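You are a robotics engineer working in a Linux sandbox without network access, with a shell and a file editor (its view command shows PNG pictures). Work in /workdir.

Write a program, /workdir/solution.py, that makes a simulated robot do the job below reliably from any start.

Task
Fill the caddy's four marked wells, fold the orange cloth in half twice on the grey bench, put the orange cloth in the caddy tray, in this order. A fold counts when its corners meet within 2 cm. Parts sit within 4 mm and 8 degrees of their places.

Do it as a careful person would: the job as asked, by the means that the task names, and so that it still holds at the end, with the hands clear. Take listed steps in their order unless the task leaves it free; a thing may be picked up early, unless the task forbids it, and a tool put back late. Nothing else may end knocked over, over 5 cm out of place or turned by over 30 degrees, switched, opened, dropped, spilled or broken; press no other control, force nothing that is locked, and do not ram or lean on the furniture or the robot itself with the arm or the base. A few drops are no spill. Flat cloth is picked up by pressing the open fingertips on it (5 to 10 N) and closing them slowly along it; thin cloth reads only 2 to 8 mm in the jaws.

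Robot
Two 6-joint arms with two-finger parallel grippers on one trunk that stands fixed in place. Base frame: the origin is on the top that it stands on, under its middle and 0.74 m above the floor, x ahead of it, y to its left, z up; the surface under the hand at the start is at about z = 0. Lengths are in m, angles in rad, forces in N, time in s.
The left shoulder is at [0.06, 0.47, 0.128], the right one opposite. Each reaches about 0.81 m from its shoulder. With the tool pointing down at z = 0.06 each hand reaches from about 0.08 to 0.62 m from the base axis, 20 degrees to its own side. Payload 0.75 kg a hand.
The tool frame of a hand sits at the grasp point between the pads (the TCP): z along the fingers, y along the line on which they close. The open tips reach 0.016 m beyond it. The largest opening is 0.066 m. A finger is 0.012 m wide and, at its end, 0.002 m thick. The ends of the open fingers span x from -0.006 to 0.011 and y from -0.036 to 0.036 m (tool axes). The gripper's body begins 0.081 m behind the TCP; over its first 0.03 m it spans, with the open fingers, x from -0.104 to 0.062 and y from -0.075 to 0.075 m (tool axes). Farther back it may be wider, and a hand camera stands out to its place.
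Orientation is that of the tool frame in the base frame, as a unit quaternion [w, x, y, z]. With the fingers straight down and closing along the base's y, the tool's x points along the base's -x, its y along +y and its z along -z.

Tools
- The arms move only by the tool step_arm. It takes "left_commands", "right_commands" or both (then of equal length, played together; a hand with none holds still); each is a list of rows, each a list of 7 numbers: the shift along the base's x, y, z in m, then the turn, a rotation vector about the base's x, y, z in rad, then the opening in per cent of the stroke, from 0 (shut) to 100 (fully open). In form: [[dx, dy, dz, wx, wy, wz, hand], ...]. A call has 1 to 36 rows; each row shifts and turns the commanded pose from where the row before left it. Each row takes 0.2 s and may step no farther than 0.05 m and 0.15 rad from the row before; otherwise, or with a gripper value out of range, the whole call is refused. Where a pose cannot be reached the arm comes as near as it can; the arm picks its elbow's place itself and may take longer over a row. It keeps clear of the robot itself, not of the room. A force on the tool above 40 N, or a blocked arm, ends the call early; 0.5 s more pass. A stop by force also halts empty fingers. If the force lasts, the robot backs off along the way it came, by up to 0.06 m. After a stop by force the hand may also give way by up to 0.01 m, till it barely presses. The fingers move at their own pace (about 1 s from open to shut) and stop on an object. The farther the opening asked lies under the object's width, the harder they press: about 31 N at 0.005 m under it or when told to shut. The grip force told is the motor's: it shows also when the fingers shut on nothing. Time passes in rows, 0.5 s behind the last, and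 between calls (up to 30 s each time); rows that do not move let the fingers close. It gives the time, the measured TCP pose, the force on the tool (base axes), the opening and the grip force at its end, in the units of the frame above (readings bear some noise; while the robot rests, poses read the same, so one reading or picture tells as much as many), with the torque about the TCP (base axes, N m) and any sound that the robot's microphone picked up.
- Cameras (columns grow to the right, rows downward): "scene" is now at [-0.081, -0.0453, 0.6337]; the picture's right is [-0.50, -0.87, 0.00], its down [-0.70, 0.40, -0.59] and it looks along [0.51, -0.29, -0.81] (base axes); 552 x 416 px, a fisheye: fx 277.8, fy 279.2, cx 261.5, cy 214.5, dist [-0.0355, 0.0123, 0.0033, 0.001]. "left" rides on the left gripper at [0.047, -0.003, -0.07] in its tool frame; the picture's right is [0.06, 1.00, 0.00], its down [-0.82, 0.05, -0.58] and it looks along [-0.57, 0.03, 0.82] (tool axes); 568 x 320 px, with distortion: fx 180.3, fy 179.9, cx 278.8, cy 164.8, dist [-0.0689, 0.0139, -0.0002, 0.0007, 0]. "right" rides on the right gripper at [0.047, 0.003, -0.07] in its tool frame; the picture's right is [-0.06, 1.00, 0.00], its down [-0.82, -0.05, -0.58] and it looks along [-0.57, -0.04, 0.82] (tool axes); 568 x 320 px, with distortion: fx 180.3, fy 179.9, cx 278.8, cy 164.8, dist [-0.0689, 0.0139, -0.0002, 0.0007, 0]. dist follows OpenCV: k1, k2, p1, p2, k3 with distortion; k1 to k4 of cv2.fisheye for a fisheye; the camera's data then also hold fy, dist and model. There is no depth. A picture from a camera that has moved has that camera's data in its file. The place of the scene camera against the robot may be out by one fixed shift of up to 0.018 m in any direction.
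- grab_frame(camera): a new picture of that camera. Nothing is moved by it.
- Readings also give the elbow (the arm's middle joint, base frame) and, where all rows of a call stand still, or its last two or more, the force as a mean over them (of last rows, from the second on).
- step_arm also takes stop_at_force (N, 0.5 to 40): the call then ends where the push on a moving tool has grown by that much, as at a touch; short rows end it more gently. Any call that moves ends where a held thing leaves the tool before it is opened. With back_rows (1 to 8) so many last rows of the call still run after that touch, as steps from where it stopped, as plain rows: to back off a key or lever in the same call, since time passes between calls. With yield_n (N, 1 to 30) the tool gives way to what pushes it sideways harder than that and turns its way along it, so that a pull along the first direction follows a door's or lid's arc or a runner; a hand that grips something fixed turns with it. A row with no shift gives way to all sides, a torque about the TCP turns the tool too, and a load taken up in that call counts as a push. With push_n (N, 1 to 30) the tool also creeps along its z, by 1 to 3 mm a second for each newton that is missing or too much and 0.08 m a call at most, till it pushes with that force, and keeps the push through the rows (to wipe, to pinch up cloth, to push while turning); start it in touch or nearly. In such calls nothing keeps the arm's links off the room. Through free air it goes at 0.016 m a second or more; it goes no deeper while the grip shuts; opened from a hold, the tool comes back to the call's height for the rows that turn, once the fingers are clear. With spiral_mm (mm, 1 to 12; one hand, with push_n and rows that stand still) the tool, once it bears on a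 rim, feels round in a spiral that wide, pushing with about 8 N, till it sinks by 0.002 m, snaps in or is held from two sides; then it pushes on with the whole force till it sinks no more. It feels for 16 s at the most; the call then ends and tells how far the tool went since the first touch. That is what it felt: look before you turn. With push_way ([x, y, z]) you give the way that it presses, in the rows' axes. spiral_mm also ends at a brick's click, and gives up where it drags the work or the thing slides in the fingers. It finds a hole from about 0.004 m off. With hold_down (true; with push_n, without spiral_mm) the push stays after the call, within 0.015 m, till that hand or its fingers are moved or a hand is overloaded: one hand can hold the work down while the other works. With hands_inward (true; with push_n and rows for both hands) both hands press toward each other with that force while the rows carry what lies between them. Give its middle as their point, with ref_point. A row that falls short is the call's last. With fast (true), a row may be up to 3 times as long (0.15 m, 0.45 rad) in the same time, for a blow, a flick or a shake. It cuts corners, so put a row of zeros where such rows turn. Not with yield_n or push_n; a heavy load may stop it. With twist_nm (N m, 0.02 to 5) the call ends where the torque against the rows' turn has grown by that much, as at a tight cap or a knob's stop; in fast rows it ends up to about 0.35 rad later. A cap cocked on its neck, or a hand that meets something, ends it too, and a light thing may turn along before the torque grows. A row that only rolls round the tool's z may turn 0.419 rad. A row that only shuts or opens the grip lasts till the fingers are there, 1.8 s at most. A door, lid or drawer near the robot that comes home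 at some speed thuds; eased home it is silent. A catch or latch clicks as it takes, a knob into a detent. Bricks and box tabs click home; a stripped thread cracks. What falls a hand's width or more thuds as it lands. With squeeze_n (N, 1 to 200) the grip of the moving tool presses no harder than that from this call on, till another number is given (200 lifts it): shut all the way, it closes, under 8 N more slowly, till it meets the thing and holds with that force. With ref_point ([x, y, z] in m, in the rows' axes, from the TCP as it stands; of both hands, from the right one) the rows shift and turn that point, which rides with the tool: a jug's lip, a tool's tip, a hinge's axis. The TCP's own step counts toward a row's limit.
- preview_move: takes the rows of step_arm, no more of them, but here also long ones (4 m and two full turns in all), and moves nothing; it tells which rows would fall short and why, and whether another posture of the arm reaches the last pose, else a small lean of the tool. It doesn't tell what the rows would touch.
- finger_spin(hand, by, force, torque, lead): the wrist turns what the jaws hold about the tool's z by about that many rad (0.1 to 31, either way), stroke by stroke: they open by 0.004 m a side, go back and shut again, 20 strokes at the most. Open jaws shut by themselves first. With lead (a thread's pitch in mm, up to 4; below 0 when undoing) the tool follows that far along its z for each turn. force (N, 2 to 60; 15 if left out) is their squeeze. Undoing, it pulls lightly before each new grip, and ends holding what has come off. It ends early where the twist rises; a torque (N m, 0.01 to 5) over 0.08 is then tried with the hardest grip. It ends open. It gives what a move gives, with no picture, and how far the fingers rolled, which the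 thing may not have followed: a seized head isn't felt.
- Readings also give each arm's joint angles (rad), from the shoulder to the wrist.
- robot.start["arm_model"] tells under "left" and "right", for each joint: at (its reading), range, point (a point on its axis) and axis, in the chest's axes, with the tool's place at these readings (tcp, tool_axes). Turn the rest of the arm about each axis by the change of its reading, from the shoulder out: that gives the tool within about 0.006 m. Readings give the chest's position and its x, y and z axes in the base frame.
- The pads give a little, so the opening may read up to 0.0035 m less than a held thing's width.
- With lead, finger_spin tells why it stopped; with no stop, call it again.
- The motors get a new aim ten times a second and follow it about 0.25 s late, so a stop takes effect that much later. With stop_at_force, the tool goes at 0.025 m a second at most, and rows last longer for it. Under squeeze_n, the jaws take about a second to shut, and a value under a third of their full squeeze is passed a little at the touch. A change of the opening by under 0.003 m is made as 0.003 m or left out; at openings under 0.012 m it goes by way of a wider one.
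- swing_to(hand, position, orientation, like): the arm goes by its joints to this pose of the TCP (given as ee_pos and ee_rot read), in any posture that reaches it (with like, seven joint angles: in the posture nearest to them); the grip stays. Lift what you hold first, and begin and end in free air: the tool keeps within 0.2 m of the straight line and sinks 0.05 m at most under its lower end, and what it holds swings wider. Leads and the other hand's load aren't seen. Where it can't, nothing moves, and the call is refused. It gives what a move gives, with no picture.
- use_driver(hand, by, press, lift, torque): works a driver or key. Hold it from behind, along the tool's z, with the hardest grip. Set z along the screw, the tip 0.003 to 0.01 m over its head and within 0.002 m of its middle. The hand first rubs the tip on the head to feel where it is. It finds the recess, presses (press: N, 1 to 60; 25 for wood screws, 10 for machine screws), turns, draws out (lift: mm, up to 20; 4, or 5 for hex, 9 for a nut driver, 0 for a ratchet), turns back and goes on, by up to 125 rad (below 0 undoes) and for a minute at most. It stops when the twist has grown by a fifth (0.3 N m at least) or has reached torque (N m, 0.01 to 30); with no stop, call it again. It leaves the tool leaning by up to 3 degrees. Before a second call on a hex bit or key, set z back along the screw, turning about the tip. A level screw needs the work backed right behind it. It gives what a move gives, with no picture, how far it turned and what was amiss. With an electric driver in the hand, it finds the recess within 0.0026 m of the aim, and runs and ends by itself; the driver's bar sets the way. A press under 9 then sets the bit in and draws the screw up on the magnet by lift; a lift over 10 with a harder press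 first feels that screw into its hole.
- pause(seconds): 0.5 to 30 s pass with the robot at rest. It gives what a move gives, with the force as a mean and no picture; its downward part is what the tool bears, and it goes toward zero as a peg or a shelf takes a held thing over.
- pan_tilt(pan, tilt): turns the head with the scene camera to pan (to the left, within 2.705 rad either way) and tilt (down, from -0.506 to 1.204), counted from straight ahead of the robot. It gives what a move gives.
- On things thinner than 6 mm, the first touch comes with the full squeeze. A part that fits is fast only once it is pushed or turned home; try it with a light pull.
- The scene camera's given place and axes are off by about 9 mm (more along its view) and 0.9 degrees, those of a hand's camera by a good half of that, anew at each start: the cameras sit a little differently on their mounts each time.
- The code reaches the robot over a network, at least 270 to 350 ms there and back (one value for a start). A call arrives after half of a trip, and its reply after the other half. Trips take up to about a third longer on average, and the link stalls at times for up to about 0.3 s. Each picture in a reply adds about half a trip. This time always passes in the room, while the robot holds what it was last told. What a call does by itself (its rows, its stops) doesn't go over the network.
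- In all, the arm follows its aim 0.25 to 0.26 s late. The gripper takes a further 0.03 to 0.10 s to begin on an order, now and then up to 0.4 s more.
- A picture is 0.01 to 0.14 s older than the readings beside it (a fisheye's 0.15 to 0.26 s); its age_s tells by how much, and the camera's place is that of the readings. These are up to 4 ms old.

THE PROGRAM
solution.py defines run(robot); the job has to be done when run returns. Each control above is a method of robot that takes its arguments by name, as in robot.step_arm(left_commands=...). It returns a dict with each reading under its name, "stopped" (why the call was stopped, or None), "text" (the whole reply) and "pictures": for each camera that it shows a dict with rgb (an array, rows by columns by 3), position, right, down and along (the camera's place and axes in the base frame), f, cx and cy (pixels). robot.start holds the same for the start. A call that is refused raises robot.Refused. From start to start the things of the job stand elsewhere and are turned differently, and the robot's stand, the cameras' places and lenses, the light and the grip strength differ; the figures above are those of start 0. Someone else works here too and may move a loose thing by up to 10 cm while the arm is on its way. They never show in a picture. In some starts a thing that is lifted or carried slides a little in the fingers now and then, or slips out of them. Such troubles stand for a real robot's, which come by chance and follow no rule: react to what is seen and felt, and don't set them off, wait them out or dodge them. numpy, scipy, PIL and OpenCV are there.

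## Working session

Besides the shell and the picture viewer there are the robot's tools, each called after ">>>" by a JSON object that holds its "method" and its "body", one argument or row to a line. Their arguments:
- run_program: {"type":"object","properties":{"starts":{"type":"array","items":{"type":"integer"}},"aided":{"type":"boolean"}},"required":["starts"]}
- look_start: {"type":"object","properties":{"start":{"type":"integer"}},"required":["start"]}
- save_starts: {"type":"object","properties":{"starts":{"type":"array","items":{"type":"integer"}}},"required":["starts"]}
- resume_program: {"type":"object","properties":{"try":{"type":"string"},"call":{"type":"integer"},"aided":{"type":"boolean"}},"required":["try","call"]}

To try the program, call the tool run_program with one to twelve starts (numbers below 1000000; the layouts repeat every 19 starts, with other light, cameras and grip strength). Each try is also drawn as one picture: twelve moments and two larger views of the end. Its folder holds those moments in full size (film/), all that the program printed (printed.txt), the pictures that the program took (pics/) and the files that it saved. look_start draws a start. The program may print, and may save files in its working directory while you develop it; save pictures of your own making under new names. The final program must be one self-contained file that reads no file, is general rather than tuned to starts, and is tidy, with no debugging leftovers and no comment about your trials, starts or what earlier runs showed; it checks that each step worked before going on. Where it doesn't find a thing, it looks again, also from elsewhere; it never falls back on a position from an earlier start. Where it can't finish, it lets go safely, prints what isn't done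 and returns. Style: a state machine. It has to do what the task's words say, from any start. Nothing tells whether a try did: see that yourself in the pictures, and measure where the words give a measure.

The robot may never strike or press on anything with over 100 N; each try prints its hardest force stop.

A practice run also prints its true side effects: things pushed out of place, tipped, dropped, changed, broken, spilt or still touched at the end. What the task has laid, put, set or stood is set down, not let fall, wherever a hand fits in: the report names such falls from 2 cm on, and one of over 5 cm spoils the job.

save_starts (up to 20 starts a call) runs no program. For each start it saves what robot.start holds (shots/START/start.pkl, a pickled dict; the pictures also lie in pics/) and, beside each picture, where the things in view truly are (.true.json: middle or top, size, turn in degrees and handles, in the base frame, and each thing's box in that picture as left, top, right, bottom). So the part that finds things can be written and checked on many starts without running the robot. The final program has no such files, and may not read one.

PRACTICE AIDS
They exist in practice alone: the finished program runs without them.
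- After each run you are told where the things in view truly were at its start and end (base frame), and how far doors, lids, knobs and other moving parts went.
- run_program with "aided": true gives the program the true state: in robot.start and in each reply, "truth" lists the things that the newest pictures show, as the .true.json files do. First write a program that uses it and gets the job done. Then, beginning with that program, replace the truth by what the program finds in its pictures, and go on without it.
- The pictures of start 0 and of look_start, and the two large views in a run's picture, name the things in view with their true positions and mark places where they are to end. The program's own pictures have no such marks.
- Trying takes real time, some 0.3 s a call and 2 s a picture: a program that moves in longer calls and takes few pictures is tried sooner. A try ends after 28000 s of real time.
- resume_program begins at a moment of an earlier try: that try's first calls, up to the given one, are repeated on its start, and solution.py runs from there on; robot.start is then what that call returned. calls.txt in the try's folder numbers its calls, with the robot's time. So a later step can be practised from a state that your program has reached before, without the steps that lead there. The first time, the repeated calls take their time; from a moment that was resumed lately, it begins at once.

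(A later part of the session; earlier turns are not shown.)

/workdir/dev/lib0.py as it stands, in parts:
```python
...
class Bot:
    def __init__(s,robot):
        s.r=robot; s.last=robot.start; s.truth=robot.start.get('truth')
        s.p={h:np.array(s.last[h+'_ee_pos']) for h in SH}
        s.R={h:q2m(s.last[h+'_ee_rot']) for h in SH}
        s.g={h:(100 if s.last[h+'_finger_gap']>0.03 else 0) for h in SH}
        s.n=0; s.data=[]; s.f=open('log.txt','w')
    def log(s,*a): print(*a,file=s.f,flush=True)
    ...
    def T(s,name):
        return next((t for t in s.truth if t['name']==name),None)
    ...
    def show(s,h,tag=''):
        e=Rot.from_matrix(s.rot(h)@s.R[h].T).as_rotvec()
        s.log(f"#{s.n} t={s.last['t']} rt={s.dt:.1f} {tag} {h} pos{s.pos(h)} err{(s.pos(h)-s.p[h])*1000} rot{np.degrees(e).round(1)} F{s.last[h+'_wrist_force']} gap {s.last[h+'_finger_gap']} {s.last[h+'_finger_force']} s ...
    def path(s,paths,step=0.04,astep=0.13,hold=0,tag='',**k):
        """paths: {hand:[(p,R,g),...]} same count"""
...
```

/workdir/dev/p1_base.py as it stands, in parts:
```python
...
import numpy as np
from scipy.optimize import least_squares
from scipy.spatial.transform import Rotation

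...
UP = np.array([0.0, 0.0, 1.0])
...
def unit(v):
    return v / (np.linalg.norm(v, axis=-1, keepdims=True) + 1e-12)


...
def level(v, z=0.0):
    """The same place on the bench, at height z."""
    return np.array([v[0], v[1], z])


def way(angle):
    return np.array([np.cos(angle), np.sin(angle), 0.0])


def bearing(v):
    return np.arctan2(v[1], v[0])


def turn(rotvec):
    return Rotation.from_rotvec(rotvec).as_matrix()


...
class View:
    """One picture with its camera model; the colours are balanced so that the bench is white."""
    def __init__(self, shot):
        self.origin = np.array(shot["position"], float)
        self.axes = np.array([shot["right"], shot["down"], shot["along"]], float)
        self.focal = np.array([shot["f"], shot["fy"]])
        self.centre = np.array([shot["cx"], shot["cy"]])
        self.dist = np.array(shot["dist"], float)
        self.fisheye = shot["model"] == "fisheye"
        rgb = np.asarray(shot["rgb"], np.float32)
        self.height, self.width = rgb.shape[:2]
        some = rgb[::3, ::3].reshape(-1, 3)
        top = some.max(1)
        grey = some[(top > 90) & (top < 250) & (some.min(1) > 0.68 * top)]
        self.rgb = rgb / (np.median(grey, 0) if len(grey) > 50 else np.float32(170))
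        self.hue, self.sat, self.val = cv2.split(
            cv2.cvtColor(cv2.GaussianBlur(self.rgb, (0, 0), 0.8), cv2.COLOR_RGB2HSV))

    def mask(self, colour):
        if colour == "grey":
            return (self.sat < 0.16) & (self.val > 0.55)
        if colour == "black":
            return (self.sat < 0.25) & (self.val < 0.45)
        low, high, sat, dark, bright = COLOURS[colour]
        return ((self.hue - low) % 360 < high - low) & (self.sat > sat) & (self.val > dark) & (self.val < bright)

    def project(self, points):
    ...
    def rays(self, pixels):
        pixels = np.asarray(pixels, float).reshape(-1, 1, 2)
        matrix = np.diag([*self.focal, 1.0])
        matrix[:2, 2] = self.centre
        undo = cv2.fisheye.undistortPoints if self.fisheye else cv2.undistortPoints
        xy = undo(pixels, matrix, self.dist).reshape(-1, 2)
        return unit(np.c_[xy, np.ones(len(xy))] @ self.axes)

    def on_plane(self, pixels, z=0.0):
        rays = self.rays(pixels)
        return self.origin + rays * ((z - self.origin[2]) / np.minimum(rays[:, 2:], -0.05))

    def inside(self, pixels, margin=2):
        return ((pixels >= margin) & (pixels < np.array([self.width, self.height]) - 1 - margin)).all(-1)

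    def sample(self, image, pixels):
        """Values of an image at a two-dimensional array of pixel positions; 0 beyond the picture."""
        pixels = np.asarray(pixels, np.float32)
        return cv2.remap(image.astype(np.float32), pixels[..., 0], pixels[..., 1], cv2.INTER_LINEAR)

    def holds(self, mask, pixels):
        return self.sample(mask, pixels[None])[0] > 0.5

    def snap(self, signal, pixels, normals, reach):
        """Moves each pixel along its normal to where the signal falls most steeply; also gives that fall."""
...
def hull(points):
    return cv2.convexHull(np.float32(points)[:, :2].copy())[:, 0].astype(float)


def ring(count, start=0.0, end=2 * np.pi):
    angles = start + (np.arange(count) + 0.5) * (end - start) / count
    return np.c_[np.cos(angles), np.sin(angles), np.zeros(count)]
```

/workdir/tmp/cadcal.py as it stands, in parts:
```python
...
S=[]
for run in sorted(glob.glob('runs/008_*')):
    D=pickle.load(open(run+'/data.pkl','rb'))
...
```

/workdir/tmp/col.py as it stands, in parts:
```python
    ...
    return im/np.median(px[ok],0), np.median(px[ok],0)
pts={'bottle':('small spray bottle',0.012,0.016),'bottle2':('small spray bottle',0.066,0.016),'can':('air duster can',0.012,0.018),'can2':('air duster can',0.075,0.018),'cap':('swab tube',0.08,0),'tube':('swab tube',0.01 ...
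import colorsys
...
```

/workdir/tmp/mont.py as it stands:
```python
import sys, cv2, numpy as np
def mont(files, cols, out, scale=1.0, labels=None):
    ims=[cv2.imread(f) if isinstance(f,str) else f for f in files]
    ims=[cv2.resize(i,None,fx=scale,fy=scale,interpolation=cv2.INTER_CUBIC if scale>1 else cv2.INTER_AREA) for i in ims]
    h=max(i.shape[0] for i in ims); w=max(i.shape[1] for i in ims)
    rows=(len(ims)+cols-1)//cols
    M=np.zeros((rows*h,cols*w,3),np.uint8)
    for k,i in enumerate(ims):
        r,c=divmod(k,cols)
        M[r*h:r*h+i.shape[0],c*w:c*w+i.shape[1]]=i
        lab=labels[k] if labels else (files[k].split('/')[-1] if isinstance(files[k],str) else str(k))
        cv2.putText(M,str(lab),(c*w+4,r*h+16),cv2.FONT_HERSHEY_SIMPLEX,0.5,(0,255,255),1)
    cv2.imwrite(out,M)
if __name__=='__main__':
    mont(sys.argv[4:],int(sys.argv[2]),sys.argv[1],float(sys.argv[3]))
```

View /workdir/tmp/a.png

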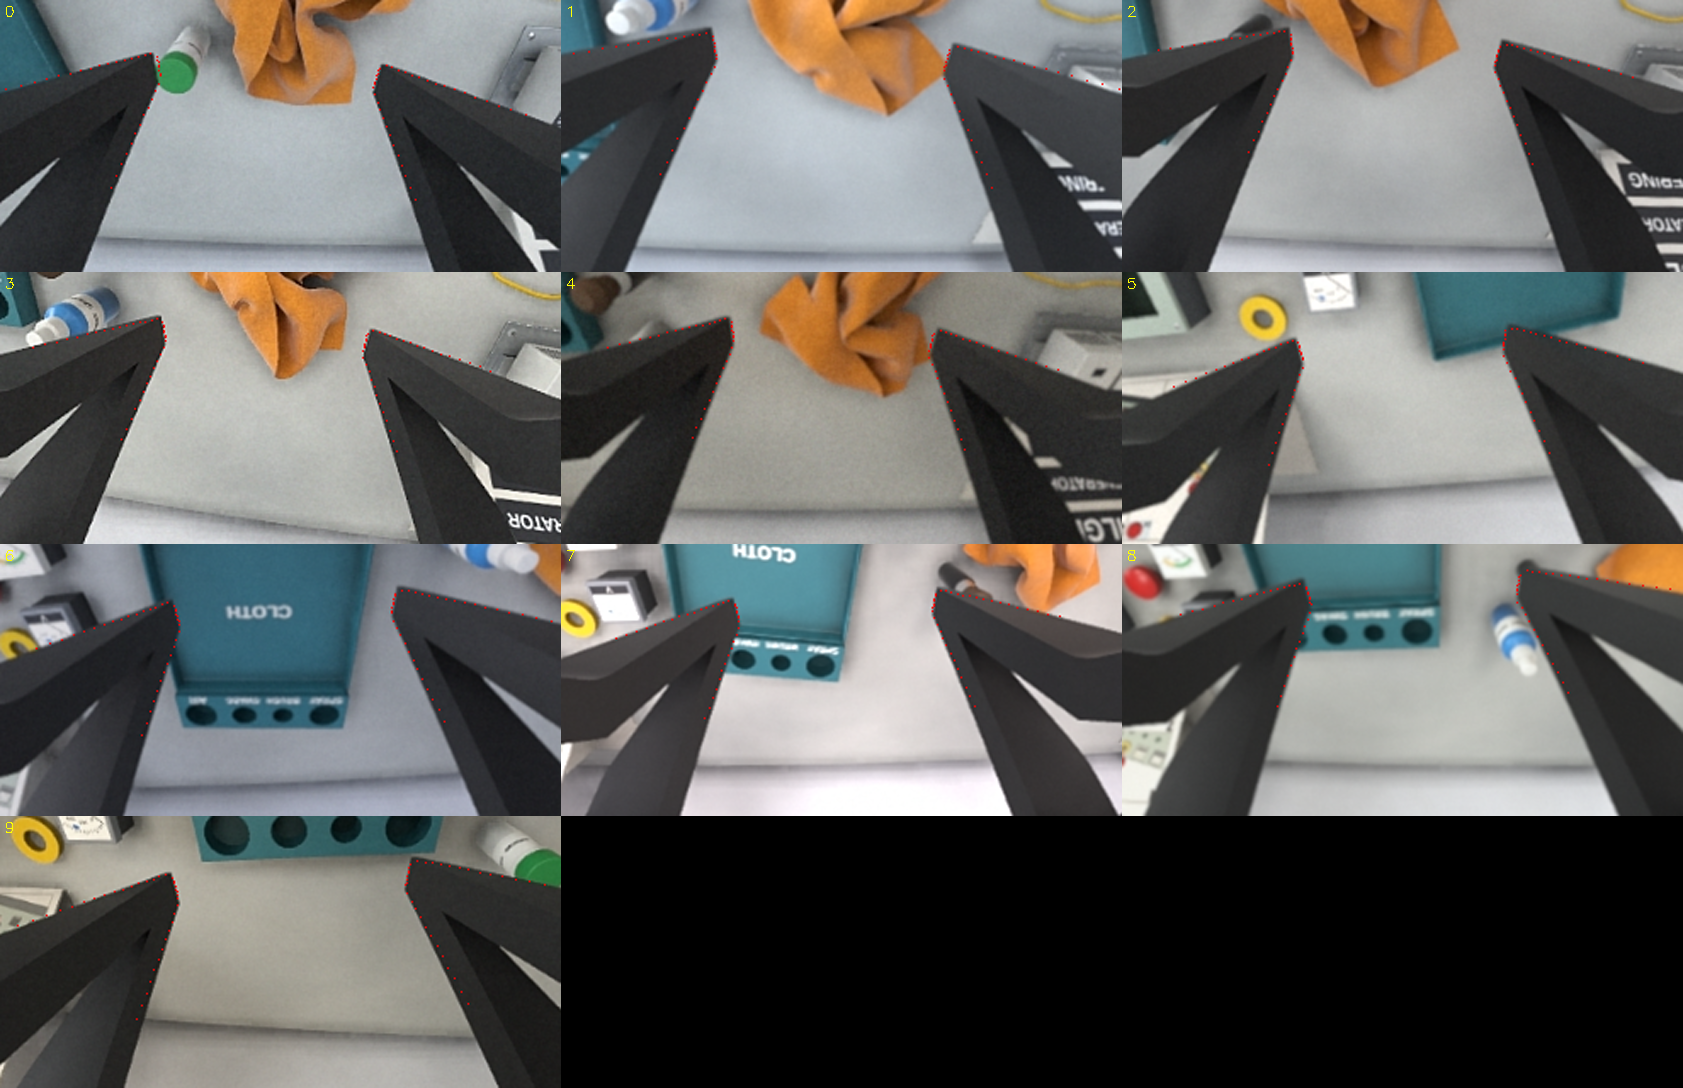

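```bash
cd /workdir; cat > dev/p2_vision.py <<'E'
# ---------------------------------------------------------------- the fingers

# Outline of a finger in tool axes, y counted from its pad: outer bend, tip corners, inner root.
FINGER = np.array([[22, 20.2, -39.3], [7.8, 1.2, 16.3], [7.8, 0.6, 16.3], [-1.6, 0.6, 16.3], [-20, 5.3, -46]]) / 1000
FINGER_ROOT = np.array([[19.5, 5.3, -39], [29, 5.6, -49], [29, 34, -52]]) / 1000


def finger_offset(view, tcp, axes, gap):
    """By how much (tool axes) the fingers appear shifted in a hand camera's picture: its mounting error."""
    points, normals = [], []
    for side in (-1, 1):
        corners = (FINGER + [0, gap / 2, 0]) * [1, side, 1]
        for a, b, away, far in ((1, 0, [1, side, 0], 0.7), (2, 3, [0, -side, 0], 0.85), (3, 4, [0, -side, 0], 0.4)):
            line = corners[a] + (corners[b] - corners[a]) * np.linspace(0.1 * far, far, 12)[:, None]
            points.append(tcp + line @ axes.T)
            normals.append(view.normals(points[-1], axes @ unit(corners[b] - corners[a]), axes @ away)[1])
    points, normals, light = np.vstack(points), np.vstack(normals), np.log(view.val + 0.15)
    best = np.zeros(3)
    for step, width in ((0.002, 2.5), (0.0005, 1.0)):
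        shifts = best + step * (np.indices((19, 19, 19)).reshape(3, -1).T - 9)
        pixels = view.project(points + (shifts @ axes.T)[:, None])
        contrast = view.sample(light, pixels + width * normals) - view.sample(light, pixels - width * normals)
        score = np.clip(contrast, -0.5, 0.9).mean(1)
        best = shifts[score.argmax()]
    return best, score.max()


def finger_cover(view, tcp, axes, gap):
    """The pixels of a hand camera's picture that its own fingers may cover."""
    cover = np.zeros((view.height, view.width), np.uint8)
    for side in (-1, 1):
        corners = (np.vstack([FINGER, FINGER_ROOT]) + [0, gap / 2, 0]) * [1, side, 1]
        pixels = view.project(tcp + corners @ axes.T)
        rim = view.width / 2 * (1 + side)
        outline = np.vstack([pixels, [[rim, pixels[0, 1]], [rim, view.height], [pixels[4, 0], view.height]]])
        cv2.fillConvexPoly(cover, np.int32(hull(outline)), 1)
    return cv2.dilate(cover, np.ones((7, 7), np.uint8)) > 0


# ---------------------------------------------------------------- the four parts

Pose = namedtuple("Pose", "foot axis")


def frame(axis):
    """Axes whose third one is the given one."""
    first = unit(np.cross(axis, np.eye(3)[np.abs(axis).argmin()]))
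    return np.c_[first, np.cross(axis, first), axis]


class Part:
    """A turned shape with bands of colour. A profile row holds a height and a radius in mm, and the colour above."""

    def __init__(self, name, well, grip, marks, profile):
        self.name, self.well, self.grip, self.marks = name, well, grip, marks
        self.z, self.r = (np.array([row[i] for row in profile]) / 1000 for i in (0, 1))
        self.colours = np.array([row[2] for row in profile])
        self.height, self.radius = self.z[-1], self.r.max()
        self.width = 2 * np.interp(grip, self.z, self.r)

    def cast(self, pose, origin, rays):
        """The colour that each ray meets, or "" where it passes by."""
        axes = frame(pose.axis)
        o, d = (origin - pose.foot) @ axes, (rays @ axes)[:, None]
        slope = np.diff(self.r) / np.diff(self.z)
        radius = self.r[:-1] + slope * (o[2] - self.z[:-1])
        a = d[..., 0] ** 2 + d[..., 1] ** 2 - (slope * d[..., 2]) ** 2 + 1e-15
        b = o[0] * d[..., 0] + o[1] * d[..., 1] - slope * d[..., 2] * radius
        square = b * b - a * (o[0] ** 2 + o[1] ** 2 - radius ** 2)
        far = (-b + np.array([-1, 1])[:, None, None] * np.sqrt(np.abs(square))) / a
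        z = o[2] + far * d[..., 2]
        far = np.where((square > 0) & (far > 0) & (z >= self.z[:-1]) & (z <= self.z[1:]), far, np.inf).min(0)
        return self.colours[np.where(np.isfinite(far.min(1)), far.argmin(1), -1)]

    def cover(self, view, pose):
        """The pixels that the part takes up in a picture, with a margin."""
        points = np.vstack([(r + 0.001) * ring(12) + z * UP for z, r in zip(self.z, self.r)])
        pixels = view.project(pose.foot + points @ frame(pose.axis).T).clip(-2000, 2000)
        return cv2.fillConvexPoly(np.zeros((view.height, view.width), np.uint8), np.int32(hull(pixels)), 1) > 0

    def edges(self, view, pose):
        """Points (own axes) on the outline and between bands: pixels, normals, colours before and behind."""
        axes = frame(pose.axis)
        eye = (view.origin - pose.foot) @ axes
        points, tangents, away = [], [], []
        for z, r in zip(self.z[1:-1], self.r[1:-1]):
            around = ring(int(r * 1800) + 2)
            points.append(r * around + z * UP)
            tangents.append(np.cross(UP, around))
            away.append(around)
        for z0, z1, r0, r1 in zip(self.z, self.z[1:], self.r, self.r[1:]):
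            cosine = (r0 + (r1 - r0) / (z1 - z0) * (eye[2] - z0)) / np.hypot(eye[0], eye[1])
            along = np.arange(0.002, z1 - z0 - 0.001, 0.002)[:, None]
            for side in (-1, 1) if abs(cosine) < 1 else ():
                out = way(bearing(eye) + side * np.arccos(cosine))
                tangent = UP + out * (r1 - r0) / (z1 - z0)
                points.append(r0 * out + z0 * UP + along * tangent)
                tangents.append(np.tile(unit(tangent), (len(along), 1)))
                away.append(np.tile(out, (len(along), 1)))
        points, tangents, away = np.vstack(points), np.vstack(tangents), np.vstack(away)
        pixels, normals = view.normals(pose.foot + points @ axes.T, tangents @ axes.T, away @ axes.T)
        inner, outer = (self.cast(pose, view.origin, view.rays(pixels + s * normals)) for s in (-0.3, 0.3))
        keep = (inner != outer) & (inner != "") & view.inside(pixels, 3)
        return points[keep], pixels[keep], normals[keep], inner[keep], outer[keep]

    def template(self, view, pose):
        """Points across the line of sight through the part, with the colour that each should show."""
        middle = pose.foot + pose.axis * self.height / 2
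        grid = 0.003 * (np.indices((43, 43)).reshape(2, -1).T - 21)
        points = middle + grid @ frame(unit(middle - view.origin))[:, :2].T
        colours = self.cast(pose, view.origin, unit(points - view.origin))
        near = cv2.dilate(np.uint8(colours != "").reshape(43, 43), np.ones((5, 5), np.uint8)).ravel() > 0
        return points[near], colours[near]

    def slide(self, view, pose, half, step):
        """Shifts the part over the bench to where its colours fit the picture best; gives that fit (1 at best)."""
        points, colours = self.template(view, pose)
        count = 2 * int(half / step) + 1
        shifts = np.c_[step * (np.indices((count, count)).reshape(2, -1).T - count // 2), np.zeros(count ** 2)]

        def mean_of(image, colour):
            chosen = points[colours == colour]
            pixels = view.project(chosen[::len(chosen) // 45 + 1] + shifts[:, None])
            seen = view.sample(view.free, pixels)
            return (view.sample(image, pixels) * seen).sum(1) / np.maximum(seen.sum(1), 0.6 * pixels.shape[1])

        present = [colour for colour in (*self.marks, "white") if (colours == colour).sum() > 3]
        score = np.mean([mean_of(view.mask(colour), colour) for colour in present], 0)
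        score = score * np.minimum(1, 2 * mean_of(view.mask(present[0]), present[0]))
        score -= 0.7 * mean_of(np.any([view.mask(colour) for colour in self.marks], 0), "")
        if "white" in present:
            light = np.minimum(view.val * (1 - view.sat), 1.4)
            score += 0.5 * np.clip(mean_of(light, "white") - mean_of(np.maximum(light, 0.8), ""), -0.1, 0.2)
        return score.max(), Pose(pose.foot + shifts[score.argmax()], pose.axis)

    def search(self, view, allowed, lying=False):
        """Looks for the part at every patch of its colour that lies where allowed; gives the best fit and pose."""
        mask = view.mask(self.marks[0]) & view.free
        band = self.colours[:-1] == self.marks[0]
        along = np.average((self.z[1:] + self.z[:-1])[band] / 2, weights=np.diff(self.z)[band])
        _, _, stats, middles = cv2.connectedComponentsWithStats(np.uint8(mask))
        best = (0.0, None)
        for area, middle in zip(stats[1:, cv2.CC_STAT_AREA], middles[1:]):
            spot = view.on_plane(middle, self.radius if lying else along)[0]
            pixel = np.linalg.norm(spot - view.origin) / view.focal[0]
            if area * pixel ** 2 > 8e-5 and allowed(spot):
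                poses = [Pose(spot - along * axis, axis) for axis in (ring(24) if lying else [UP])]
                rough = max((self.slide(view, pose, 0.032, 0.004) for pose in poses), key=lambda fit: fit[0])
                best = max(best, self.slide(view, rough[1], 0.006, 0.001), key=lambda fit: fit[0])
        return best

    def match(self, view, pose, reach):
        points, pixels, normals, inner, outer = self.edges(view, pose)
        if len(points) == 0:
            return points, pixels, normals, np.zeros(0, bool)
        found, fall = view.snap(view.rgb, pixels, normals, reach)
        good = fall > 0.07
        for colour in set(self.colours) - {""}:
            before, behind = (view.holds(view.mask(colour), found + s * normals) for s in (-2.5, 2.5))
            good &= np.where(inner == colour, before, True) & np.where(outer == colour, behind, True)
        free = view.holds(view.free, pixels) & view.holds(view.free, found)
        return points[free], found[free], normals[free], good[free]

    def fit(self, view, pose, prior, reaches=(8, 5, 3, 2)):
        """Fits the edges, with prior(pose) as further residuals; gives the share of edges that agree, and the pose."""
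        for reach in reaches:
            points, found, normals, good = self.match(view, pose, reach)
            if good.sum() < 20:
                return 0.0, pose
            axes, middle = frame(pose.axis), pose.foot + pose.axis * self.height / 2
            arms, found, normals = (points[good] - UP * self.height / 2) @ axes.T, found[good], normals[good]

            def moved(x):
                tilt = turn(axes[:, :2] @ x[3:])
                axis = tilt @ axes[:, 2]
                return Pose(middle + x[:3] - axis * self.height / 2, axis), middle + x[:3] + arms @ tilt.T

            def misses(x):
                return ((view.project(moved(x)[1]) - found) * normals).sum(1)

            shift = robust_fit(misses, lambda x: prior(moved(x)[0]), 5, reach)
            pose, agree = moved(shift)[0], np.abs(misses(shift)) < 1.0
        return agree.sum() / len(good), pose


def robust_fit(misses, prior, count, reach):
    """A few Gauss-Newton steps on pixel misses that may hold outliers, and on residuals that hold none."""
    x = np.zeros(count)
    for scale in (reach, reach / 2, reach / 4, reach / 5):
        weights = 0.4 / np.sqrt(1 + (misses(x) / max(scale, 0.5)) ** 2)
        rows = np.array([np.r_[weights * misses(x + dx), prior(x + dx)]
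                         for dx in np.vstack([np.zeros(count), 1e-5 * np.eye(count)])])
        x = x - np.linalg.lstsq((rows[1:] - rows[0]).T / 1e-5, rows[0], rcond=None)[0]
    return x


PARTS = (
    Part("spray bottle", 0, 0.050, ("blue",), [
        (-0.1, 0, "blue"), (0, 15, "blue"), (1.5, 16.5, "blue"), (27, 16.5, "white"), (51, 16.5, "blue"),
        (58, 16.5, "blue"), (65, 14.5, "blue"), (70, 9.5, "white"), (82.9, 9.5, "white"), (83, 6, "white"),
        (99.9, 6, "white"), (100, 0, "")]),
    Part("lens brush", 1, 0.046, ("brown", "black"), [
        (-0.1, 0, "black"), (0, 9.5, "black"), (1.5, 11, "black"), (51, 11, "black"), (52, 9.5, "white"),
        (65, 9.5, "white"), (65.1, 8.5, "brown"), (86, 12.5, "brown"), (94.9, 5, "brown"), (95, 0, "")]),
    Part("swab tube", 2, 0.054, ("green",), [
        (-0.1, 0, "white"), (0, 12.5, "white"), (1.5, 13.7, "white"), (65.9, 13.7, "green"), (66, 15, "green"),
        (79, 15, "green"), (79.9, 14, "green"), (80, 0, "")]),
    Part("air duster", 3, 0.058, ("red", "black"), [
        (-0.1, 0, "red"), (0, 16.5, "red"), (1.5, 18, "red"), (30, 18, "white"), (62, 18, "red"), (73, 18, "red"),
        (85, 10, "black"), (88.9, 10, "black"), (89, 5, "black"), (99.9, 5, "black"), (100, 0, "")]),
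)

E
python - <<'E'
import re
s=open('/workdir/dev/p1_base.py').read()
s=s.replace("from scipy.optimize import least_squares\n","")
s=s.replace('''cv2.COLOR_RGB2HSV))

''','''cv2.COLOR_RGB2HSV))
        self.free = np.ones((self.height, self.width), bool)        # pixels that nothing known covers

''')
s=s.replace('''        if colour == "grey":
            return (self.sat < 0.16) & (self.val > 0.55)
        if colour == "black":
            return (self.sat < 0.25) & (self.val < 0.45)
''','''        if colour == "white":
            return (self.sat < 0.2) & (self.val > 0.55)
        if colour == "black":
            return (self.sat < 0.3) & (self.val < 0.5)
''')
open('/workdir/dev/p1_base.py','w').write(s)
E
cat > tmp/ld.py <<'E'
import sys,glob,pickle,json,time; sys.path.insert(0,'/workdir/tmp')
from mont import mont
for f in sorted(glob.glob('/workdir/dev/p[1-9]*.py')): exec(compile(open(f).read(),f,'exec'))
np.set_printoptions(precision=4,suppress=True,linewidth=200)
NAMES=['small spray bottle','lens brush','swab tube','air duster can']
def q2m(q): return Rotation.from_quat([*q[1:],q[0]]).as_matrix()
def frames(run):
    last=None
    for d in pickle.load(open(run+'/data.pkl','rb')):
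        if 'left_ee_pos' in d['r']: last=d['r']
        if d['name']=='grab_frame':
            c=d['k']['camera']; yield c,d['r']['pictures'][c],last,d
def bgr(v): return np.ascontiguousarray(np.uint8(np.clip(v.rgb*170,0,255))[...,::-1])
def dots(im,px,c=(0,0,255),k=1):
    for p in px: cv2.circle(im,(int((p[0]+.5)*k),int((p[1]+.5)*k)),0 if k<2 else 1,c,-1)
E
cat > tmp/t1.py <<'E'
exec(open('/workdir/tmp/ld.py').read())
ims=[];S=[]
for run in sorted(glob.glob('runs/008_*')):
    F=list(frames(run)); T={t['name']:t for t in F[0][3]['r']['truth']}
    v=View(F[0][1])
    for p,n in zip(PARTS,NAMES):
        t=time.time(); sc,pose=p.search(v,lambda s:0.03<s[0]<0.72 and abs(s[1])<0.55); print(run[-2:],p.name,round(sc,2),(pose.foot-T[n]['centre'])[:2],round(time.time()-t,2))
    off=None
    for c,s,last,d in F[1:]:
        if c!='right': continue
        v=View(s); tcp=np.array(last['right_ee_pos']); R=q2m(last['right_ee_rot'])
        if off is None: off,q=finger_offset(v,tcp,R,0.066); print(off,q)
        v.origin-=R@off; v.free=~finger_cover(v,tcp,R,0.066)
        for p,n in zip(PARTS,NAMES):
            c0=level(T[n]['centre'])
            if np.linalg.norm(c0-level(tcp))>0.05 or tcp[2]>0.17: continue
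            t=time.time(); sc,pose=p.search(v,lambda s:np.linalg.norm(level(s)-c0)<0.1)
            if pose is None: print('none'); continue
            q,po=p.fit(v,pose,lambda o:np.r_[o.axis[:2]/0.06,o.foot[2]/0.015])
            print('   ',p.name,round(sc,2),round(q,2),((po.foot-c0)*1000).round(1),np.degrees(po.axis[:2]).round(1),round(time.time()-t,2))
            S.append((p.well,v,po))
            im=cv2.resize(bgr(v),None,fx=3,fy=3,interpolation=cv2.INTER_CUBIC); dots(im,p.edges(v,po)[1],(0,255,255),3)
            if tcp[2]<0.135: ims.append(im[:480,690:1020])
pickle.dump(S,open('tmp/S.pkl','wb'))
mont(ims[:12],6,'tmp/a.png',1)
E
python tmp/t1.py
```

```text
20 spray bottle 0.9 [-0.0078  0.007 ] 0.25
20 lens brush 0.66 [-0.0043  0.0036] 0.08
20 swab tube 0.87 [-0.008   0.0025] 0.08
20 air duster 0.59 [-0.0051  0.0057] 0.17
[-0.001 -0.001  0.009] 0.5900059
    spray bottle 0.92 0.51 [-4.6 -4.1  6.8] [ 0.6 -1.6] 0.26
    spray bottle 0.93 0.58 [-2.3 -4.4  4.8] [ 0.5 -1.3] 0.26
    lens brush 0.83 0.76 [-2.4 -7.9  1. ] [2.4 0.9] 0.32
    lens brush 0.86 0.78 [-0.7 -7.7  0.9] [2.2 0.7] 0.25
    swab tube 0.97 0.85 [-3.3 -4.5 -2.5] [2.6 0.5] 0.18
    swab tube 0.94 0.87 [-3.4 -7.8 -0.3] [3.3 1.7] 0.18
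    air duster 0.84 0.49 [-2.5 -3.7  1.3] [ 2.  -2.6] 0.26
    air duster 0.83 0.44 [-0.7 -3.   1.5] [ 1.8 -3.1] 0.26
22 spray bottle 0.81 [-0.0132 -0.0086] 0.16
22 lens brush 0.61 [-0.012  -0.0066] 0.16
22 swab tube 0.95 [-0.0121 -0.0133] 0.08
22 air duster 0.69 [-0.0104 -0.0069] 0.26
[0.0055 0.0025 0.001 ] 0.42161238
    spray bottle 0.99 0.48 [-5.2 -7.8  4.3] [ 1.3 -3.9] 0.19
    spray bottle 0.99 0.5 [ -2.3 -13.1   5.4] [ 2.5 -1.8] 0.26
    lens brush 0.74 0.67 [ -4.3 -13.9   1.3] [3.5 0. ] 0.18
    lens brush 0.81 0.69 [  0.2 -15.    1.1] [3.6 0.3] 0.18
    swab tube 1.06 0.94 [-6.4 -6.7 -2.3] [ 4.6 -1.2] 0.18
    swab tube 1.03 0.92 [-2.9 -8.7 -1.6] [ 4.4 -1.5] 0.18
    air duster 0.97 0.56 [-4.1 -9.1  3. ] [ 2.2 -2.7] 0.19
    air duster 0.95 0.45 [  0.  -11.    4.6] [ 1.6 -2.5] 0.27
29 spray bottle 0.9 [ 0.0157 -0.0127] 0.24
29 lens brush 0.66 [ 0.0055 -0.0147] 0.37
29 swab tube 0.92 [ 0.0089 -0.0128] 0.08
29 air duster 0.7 [ 0.0027 -0.0107] 0.16
[ 0.0005 -0.0005 -0.0005] 0.5177675
    lens brush 0.86 0.69 [-2.5  8.4  9.1] [-0.2 -1.4] 0.19
    lens brush 0.76 0.82 [-2.3  6.8  9.4] [-0.4 -1.7] 0.27
    swab tube 0.98 0.89 [-1.6  8.8  6.6] [-0.2 -1.6] 0.17
    swab tube 0.94 0.85 [-1.6  7.1  7.6] [-0.3 -1.7] 0.19
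    air duster 0.84 0.42 [-5.3 12.1 12.9] [ 0.8 -4.7] 0.29
    air duster 0.79 0.34 [-2.7 12.4 10.2] [-0.9 -4.4] 0.21
30 spray bottle 0.82 [0.0197 0.004 ] 0.12
30 lens brush 0.67 [0.0314 0.0044] 0.13
30 swab tube 0.91 [ 0.0338 -0.0054] 0.06
30 air duster 0.68 [0.0285 0.0002] 0.19
[-0.0025 -0.005  -0.0015] 0.59576553
    spray bottle 1.0 0.47 [  4.2 -11.3   6.3] [-0.5 -1. ] 0.26
    spray bottle 0.97 0.49 [  3.9 -12.    7.2] [ 0.6 -0.8] 0.27
    swab tube 0.98 0.93 [-4.3 -7.6 -3.1] [3.1 0.6] 0.19
    swab tube 0.95 0.93 [-2.5 -7.2 -2.4] [2.9 0.5] 0.18
    air duster 0.95 0.46 [ 0.1 -8.4  4.3] [-1.3 -2.3] 0.26
    air duster 0.83 0.44 [ 1.8 -7.8  2.8] [-1.1 -1.8] 0.26
34 spray bottle 0.88 [0.0017 0.0065] 0.24
34 lens brush 0.7 [-0.0034  0.0033] 0.38
34 swab tube 0.93 [-0.0036  0.0048] 0.31
34 air duster 0.65 [-0.0021  0.0025] 0.24
[-0.0055  0.0035  0.0075] 0.5267741
    spray bottle 1.05 0.47 [-1.7 -0.3  5.8] [-0.3 -0.4] 0.26
    spray bottle 1.02 0.44 [-2.6 -1.3  6. ] [1.  0.2] 0.27
    lens brush 0.88 0.71 [ 0.1 -0.2  1. ] [0.4 0.1] 0.2
    lens brush 0.91 0.74 [0.4 0.1 0.9] [0.6 0.2] 0.18
    swab tube 0.89 0.78 [-0.3  2.5 -3.2] [1.1 0.6] 0.18
    air duster 0.19 0.0 [-2.1  2.1  5. ] [-1.2 -1.6] 0.15
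    swab tube 0.76 0.64 [-0.   3.4 -2.6] [ 1.3 -0.2] 0.2
    air duster 0.53 0.5 [-0.1  1.4  3.9] [-2.4 -1.5] 0.19
    air duster 0.87 0.49 [2.2 3.  1.6] [-1.6 -1.8] 0.19
    air duster 0.85 0.46 [2.9 3.3 1.4] [-1.4 -1.5] 0.19
```

View /workdir/tmp/a.png

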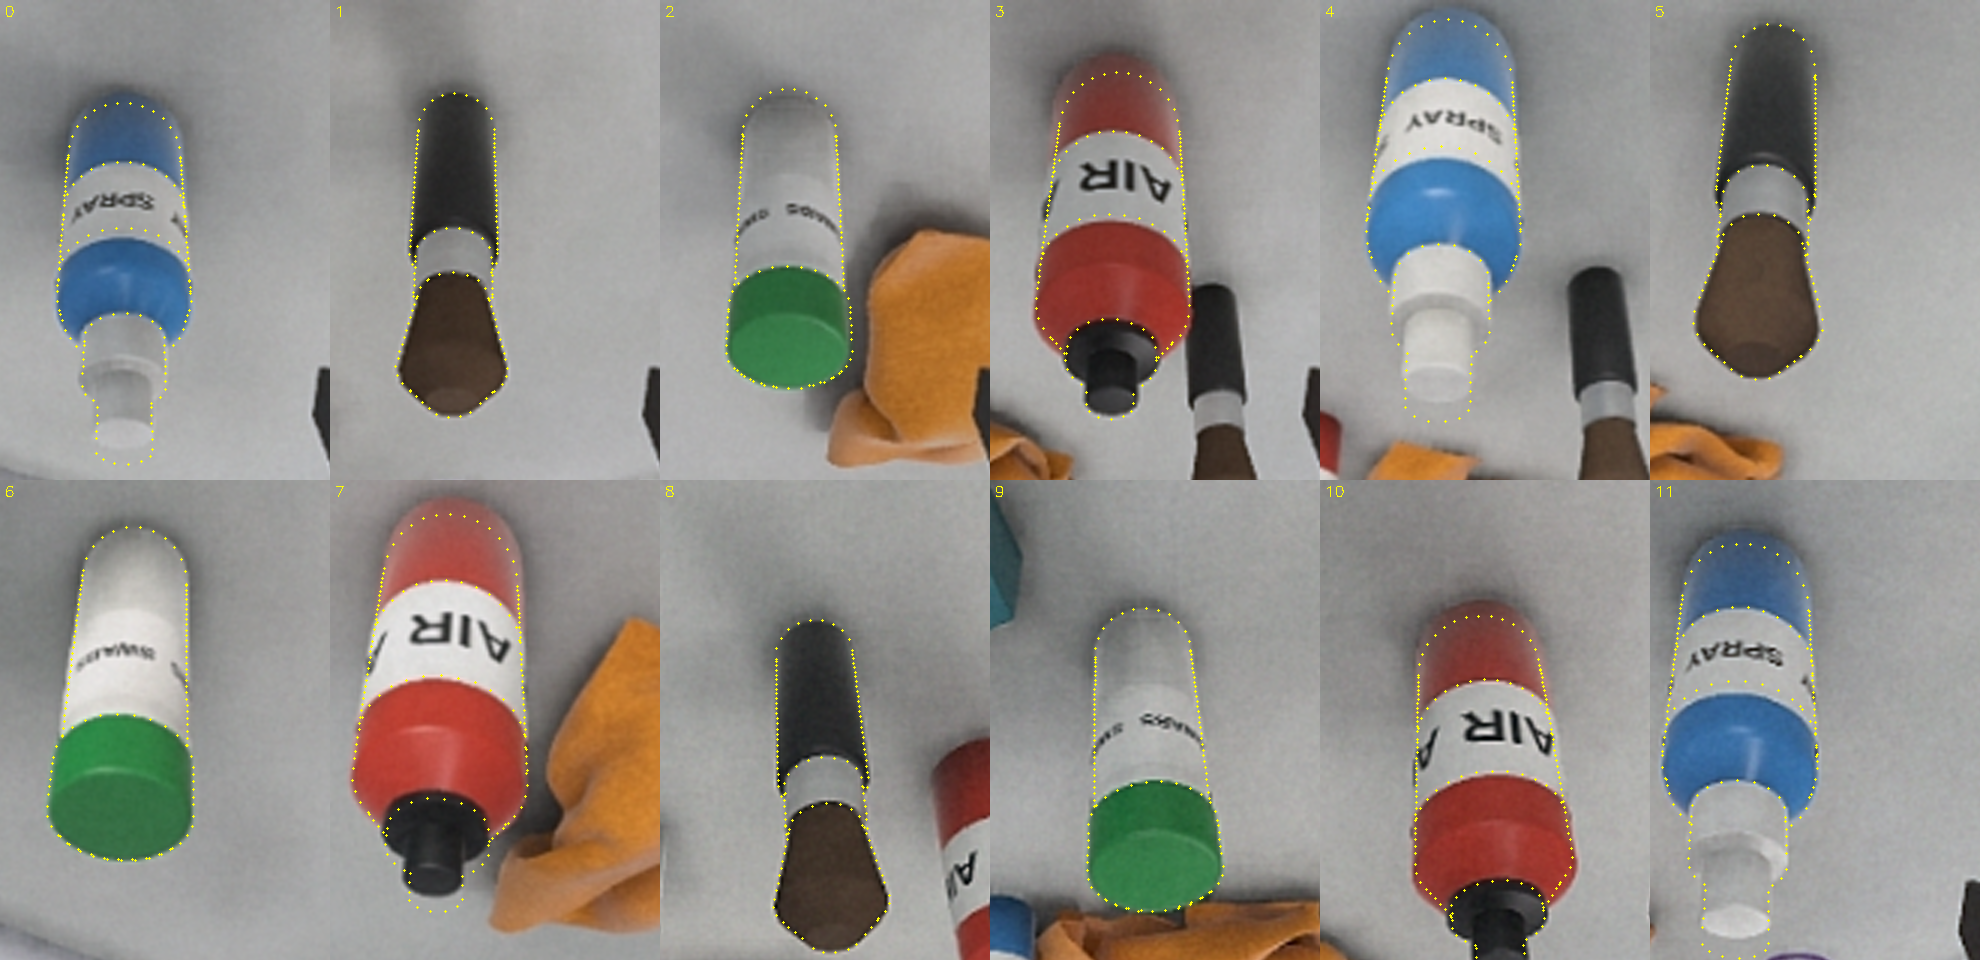

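```bash
cd /workdir; python - <<'E'
s=open('/workdir/dev/p1_base.py').read()
s=s.replace("def mask(self, colour):","def mask(self, colour, strict=1.0):")
s=s.replace("return ((self.hue - low) % 360 < high - low) & (self.sat > sat) & (self.val > dark) & (self.val < bright)",
"tinted = ((self.hue - low) % 360 < high - low) & (self.sat > strict * sat)\n        return tinted & (self.val > dark) & (self.val < bright)")
open('/workdir/dev/p1_base.py','w').write(s)
s=open('/workdir/dev/p2_vision.py').read()
s=s.replace("view.holds(view.mask(colour), found + s * normals)","view.holds(view.mask(colour, 0.5), found + s * normals)")
open('/workdir/dev/p2_vision.py','w').write(s)
E
cat > tmp/t2.py <<'E'
exec(open('/workdir/tmp/ld.py').read())
def f0(R,a,b,c,d,rd,e,rc,g,rn): return [(-.1,0,'blue'),(0,R-1.5,'blue'),(1.5,R,'blue'),(a,R,'white'),(b,R,'blue'),(c,R,'blue'),(d,rd,'blue'),(e,rc,'white'),(g-.1,rc,'white'),(g,rn,'white'),(99.9,rn,'white'),(100,0,'')]
def f1(R,a,rf,b,rb,c,rh,rt): return [(-.1,0,'black'),(0,R-1.5,'black'),(1.5,R,'black'),(a-1,R,'black'),(a,rf,'white'),(b,rf,'white'),(b+.1,rb,'brown'),(c,rh,'brown'),(94.9,rt,'brown'),(95,0,'')]
def f2(R,a,rc): return [(-.1,0,'white'),(0,R-1.2,'white'),(1.5,R,'white'),(a-.1,R,'green'),(a,rc,'green'),(79,rc,'green'),(79.9,rc-1,'green'),(80,0,'')]
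def f3(R,a,b,c,d,rc,e,rn): return [(-.1,0,'red'),(0,R-1.5,'red'),(1.5,R,'red'),(a,R,'white'),(b,R,'red'),(c,R,'red'),(d,rc,'black'),(e-.1,rc,'black'),(e,rn,'black'),(99.9,rn,'black'),(100,0,'')]
FS=[f0,f1,f2,f3]
X=[np.array(x,float) for x in ([16.7,30,56,61,68,14.5,73,9.5,85,6],[11,52,9.5,65,8.5,86,12.5,5],[13.7,66,15],[18.2,35,66,75,86,10,90,5])]
def mk(i,x): p=PARTS[i]; return Part(p.name,p.well,p.grip,p.marks,FS[i](*x))
S=[]
for run in sorted(glob.glob('runs/008_*')):
    F=list(frames(run)); T={t['name']:t for t in F[0][3]['r']['truth']}; off={}
    for c,s,last,d in F[1:]:
        v=View(s); tcp=np.array(last[c+'_ee_pos']); R=q2m(last[c+'_ee_rot']); gap=last[c+'_finger_gap']
        if gap<0.06: continue
        if c not in off: off[c],q=finger_offset(v,tcp,R,0.066)
        v.origin-=R@off[c]; v.free=~finger_cover(v,tcp,R,0.066)
        for i,n in enumerate(NAMES):
            c0=level(T[n]['centre']); p=mk(i,X[i])
            if np.linalg.norm(c0-v.origin)>0.3 or not v.inside(v.project(np.array([c0,c0+0.1*UP])),5).all(): continue
            sc,pose=p.search(v,lambda s:np.linalg.norm(level(s)-c0)<0.05)
            if sc>0.65: S.append([i,v,pose])
prior=lambda o:np.r_[o.axis[:2]/0.06,o.foot[2]/0.015]
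ims=[]
for i in range(4):
    x=X[i].copy(); SS=[s for s in S if s[0]==i]; k=len(x)
    for it in range(5):
        p=mk(i,x); H=np.eye(k)*0.5; g=np.zeros(k); Q=[]
        for s in SS:
            v=s[1]; q,s[2]=p.fit(v,s[2],prior,(8,5,3,2) if it<2 else (3,2)); Q.append(q); po=s[2]
            if q<0.35: continue
            pts,found,n,good=p.match(v,po,4 if it<2 else 2.5); pts,found,n=pts[good],found[good],n[good]
            rr=np.hypot(pts[:,0],pts[:,1]); u=pts*[1,1,0]/rr[:,None]; t=np.interp(pts[:,2],p.z,np.arange(len(p.z))); ax=frame(po.axis)
            def f(y):
                p2=mk(i,x+y[5:]); P=u*np.interp(t,np.arange(len(p.z)),p2.r)[:,None]+UP*np.interp(t,np.arange(len(p.z)),p2.z)[:,None]
                Tt=turn(ax[:,:2]@y[3:5]); return np.r_[((v.project(po.foot+y[:3]+P@(Tt@ax).T)-found)*n).sum(1),prior(Pose(po.foot+y[:3],Tt@po.axis))]
            r=f(np.zeros(5+k)); J=np.array([(f(e*1e-5)-r)/1e-5 for e in np.eye(5+k)]).T; w=1/(1+(r/(1.5 if it<2 else 0.6))**2)
            A=J.T@(J*w[:,None]); bb=J.T@(r*w); Y=np.linalg.solve(A[:5,:5],A[:5,5:]); H+=A[5:,5:]-A[5:,:5]@Y; g+=bb[5:]-Y.T@bb[:5]
        x-=np.linalg.solve(H,g)
    print(len(SS),x.round(2),np.sqrt(np.diag(np.linalg.inv(H))).round(2),np.round(Q,2))
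    print([ (round(a,1),round(b,1),c) for a,b,c in FS[i](*map(float,x))])
    print('z',np.round([s[2].foot[2]*1000 for s in SS],0))
    for s in SS[::max(1,len(SS)//6)][:6]:
        v=s[1]; im=cv2.resize(bgr(v),None,fx=3,fy=3,interpolation=cv2.INTER_CUBIC); px=p.edges(v,s[2])[1]; dots(im,px,(0,255,255),3)
        c=(px.min(0)+px.max(0))/2*3; ims.append(cv2.getRectSubPix(im,(300,420),tuple(map(float,c))))
mont(ims,6,'tmp/a.png',1)
E
python tmp/t2.py
```

```text
19 [16.65 31.78 58.41 64.3  65.89 16.26 74.46 10.23 85.89  6.69] [0.09 0.24 0.28 0.37 0.33 0.17 0.22 0.09 0.25 0.09] [0.81 0.73 0.67 0.75 0.9  0.83 0.82 0.79 0.81 0.78 0.7  0.76 0.8  0.87 0.79 0.83 0.8  0.8  0.79]
[(-0.1, 0, 'blue'), (0, 15.1, 'blue'), (1.5, 16.6, 'blue'), (31.8, 16.6, 'white'), (58.4, 16.6, 'blue'), (64.3, 16.6, 'blue'), (65.9, 16.3, 'blue'), (74.5, 10.2, 'white'), (85.8, 10.2, 'white'), (85.9, 6.7, 'white'), (99.9, 6.7, 'white'), (100, 0, '')]
z [ 2.  1.  4. -3. -1. -0.  2.  1.  0. -5. -6.  0. -0. 12.  2.  2. -0.  1.  1.]
13 [10.55 53.95  8.98 67.17  8.11 88.96 11.33  6.43] [0.13 0.43 0.17 0.47 0.15 0.35 0.21 0.36] [0.76 0.82 0.86 0.78 0.86 0.87 0.77 0.75 0.84 0.77 0.84 0.75 0.76]
[(-0.1, 0, 'black'), (0, 9.0, 'black'), (1.5, 10.5, 'black'), (52.9, 10.5, 'black'), (53.9, 9.0, 'white'), (67.2, 9.0, 'white'), (67.3, 8.1, 'brown'), (89.0, 11.3, 'brown'), (94.9, 6.4, 'brown'), (95, 0, '')]
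z [ 5.  3.  2.  1.  3.  2.  5.  3. 14. 13. 11.  4.  3.]
26 [13.5  66.49 13.98] [0.09 0.23 0.12] [0.85 0.88 0.6  0.55 0.93 0.95 0.71 0.72 0.79 0.79 0.75 0.89 0.88 0.9  0.57 0.88 0.84 0.75 0.85 0.8  0.93 0.9  0.81 0.   0.77 0.63]
[(-0.1, 0, 'white'), (0, 12.3, 'white'), (1.5, 13.5, 'white'), (66.4, 13.5, 'green'), (66.5, 14.0, 'green'), (79, 14.0, 'green'), (79.9, 13.0, 'green'), (80, 0, '')]
z [ 4.  3.  1. -5.  4.  2. 14. 11. 12.  8.  9. 12. 11. 13. 11.  8.  6. -1. -3.  4.  3.  1. -0.  5.  3.  2.]
14 [18.22 35.56 66.13 78.04 86.61 10.71 89.6   5.76] [0.13 0.29 0.29 0.2  0.22 0.12 0.22 0.11] [0.71 0.77 0.82 0.77 0.86 0.77 0.69 0.78 0.64 0.79 0.73 0.6  0.77 0.74]
[(-0.1, 0, 'red'), (0, 16.7, 'red'), (1.5, 18.2, 'red'), (35.6, 18.2, 'white'), (66.1, 18.2, 'red'), (78.0, 18.2, 'red'), (86.6, 10.7, 'black'), (89.5, 10.7, 'black'), (89.6, 5.8, 'black'), (99.9, 5.8, 'black'), (100, 0, '')]
z [-0. -0. 13. -0. -0. 10. 10.  4.  1. -0. -1. -2. -0. -1.]
```

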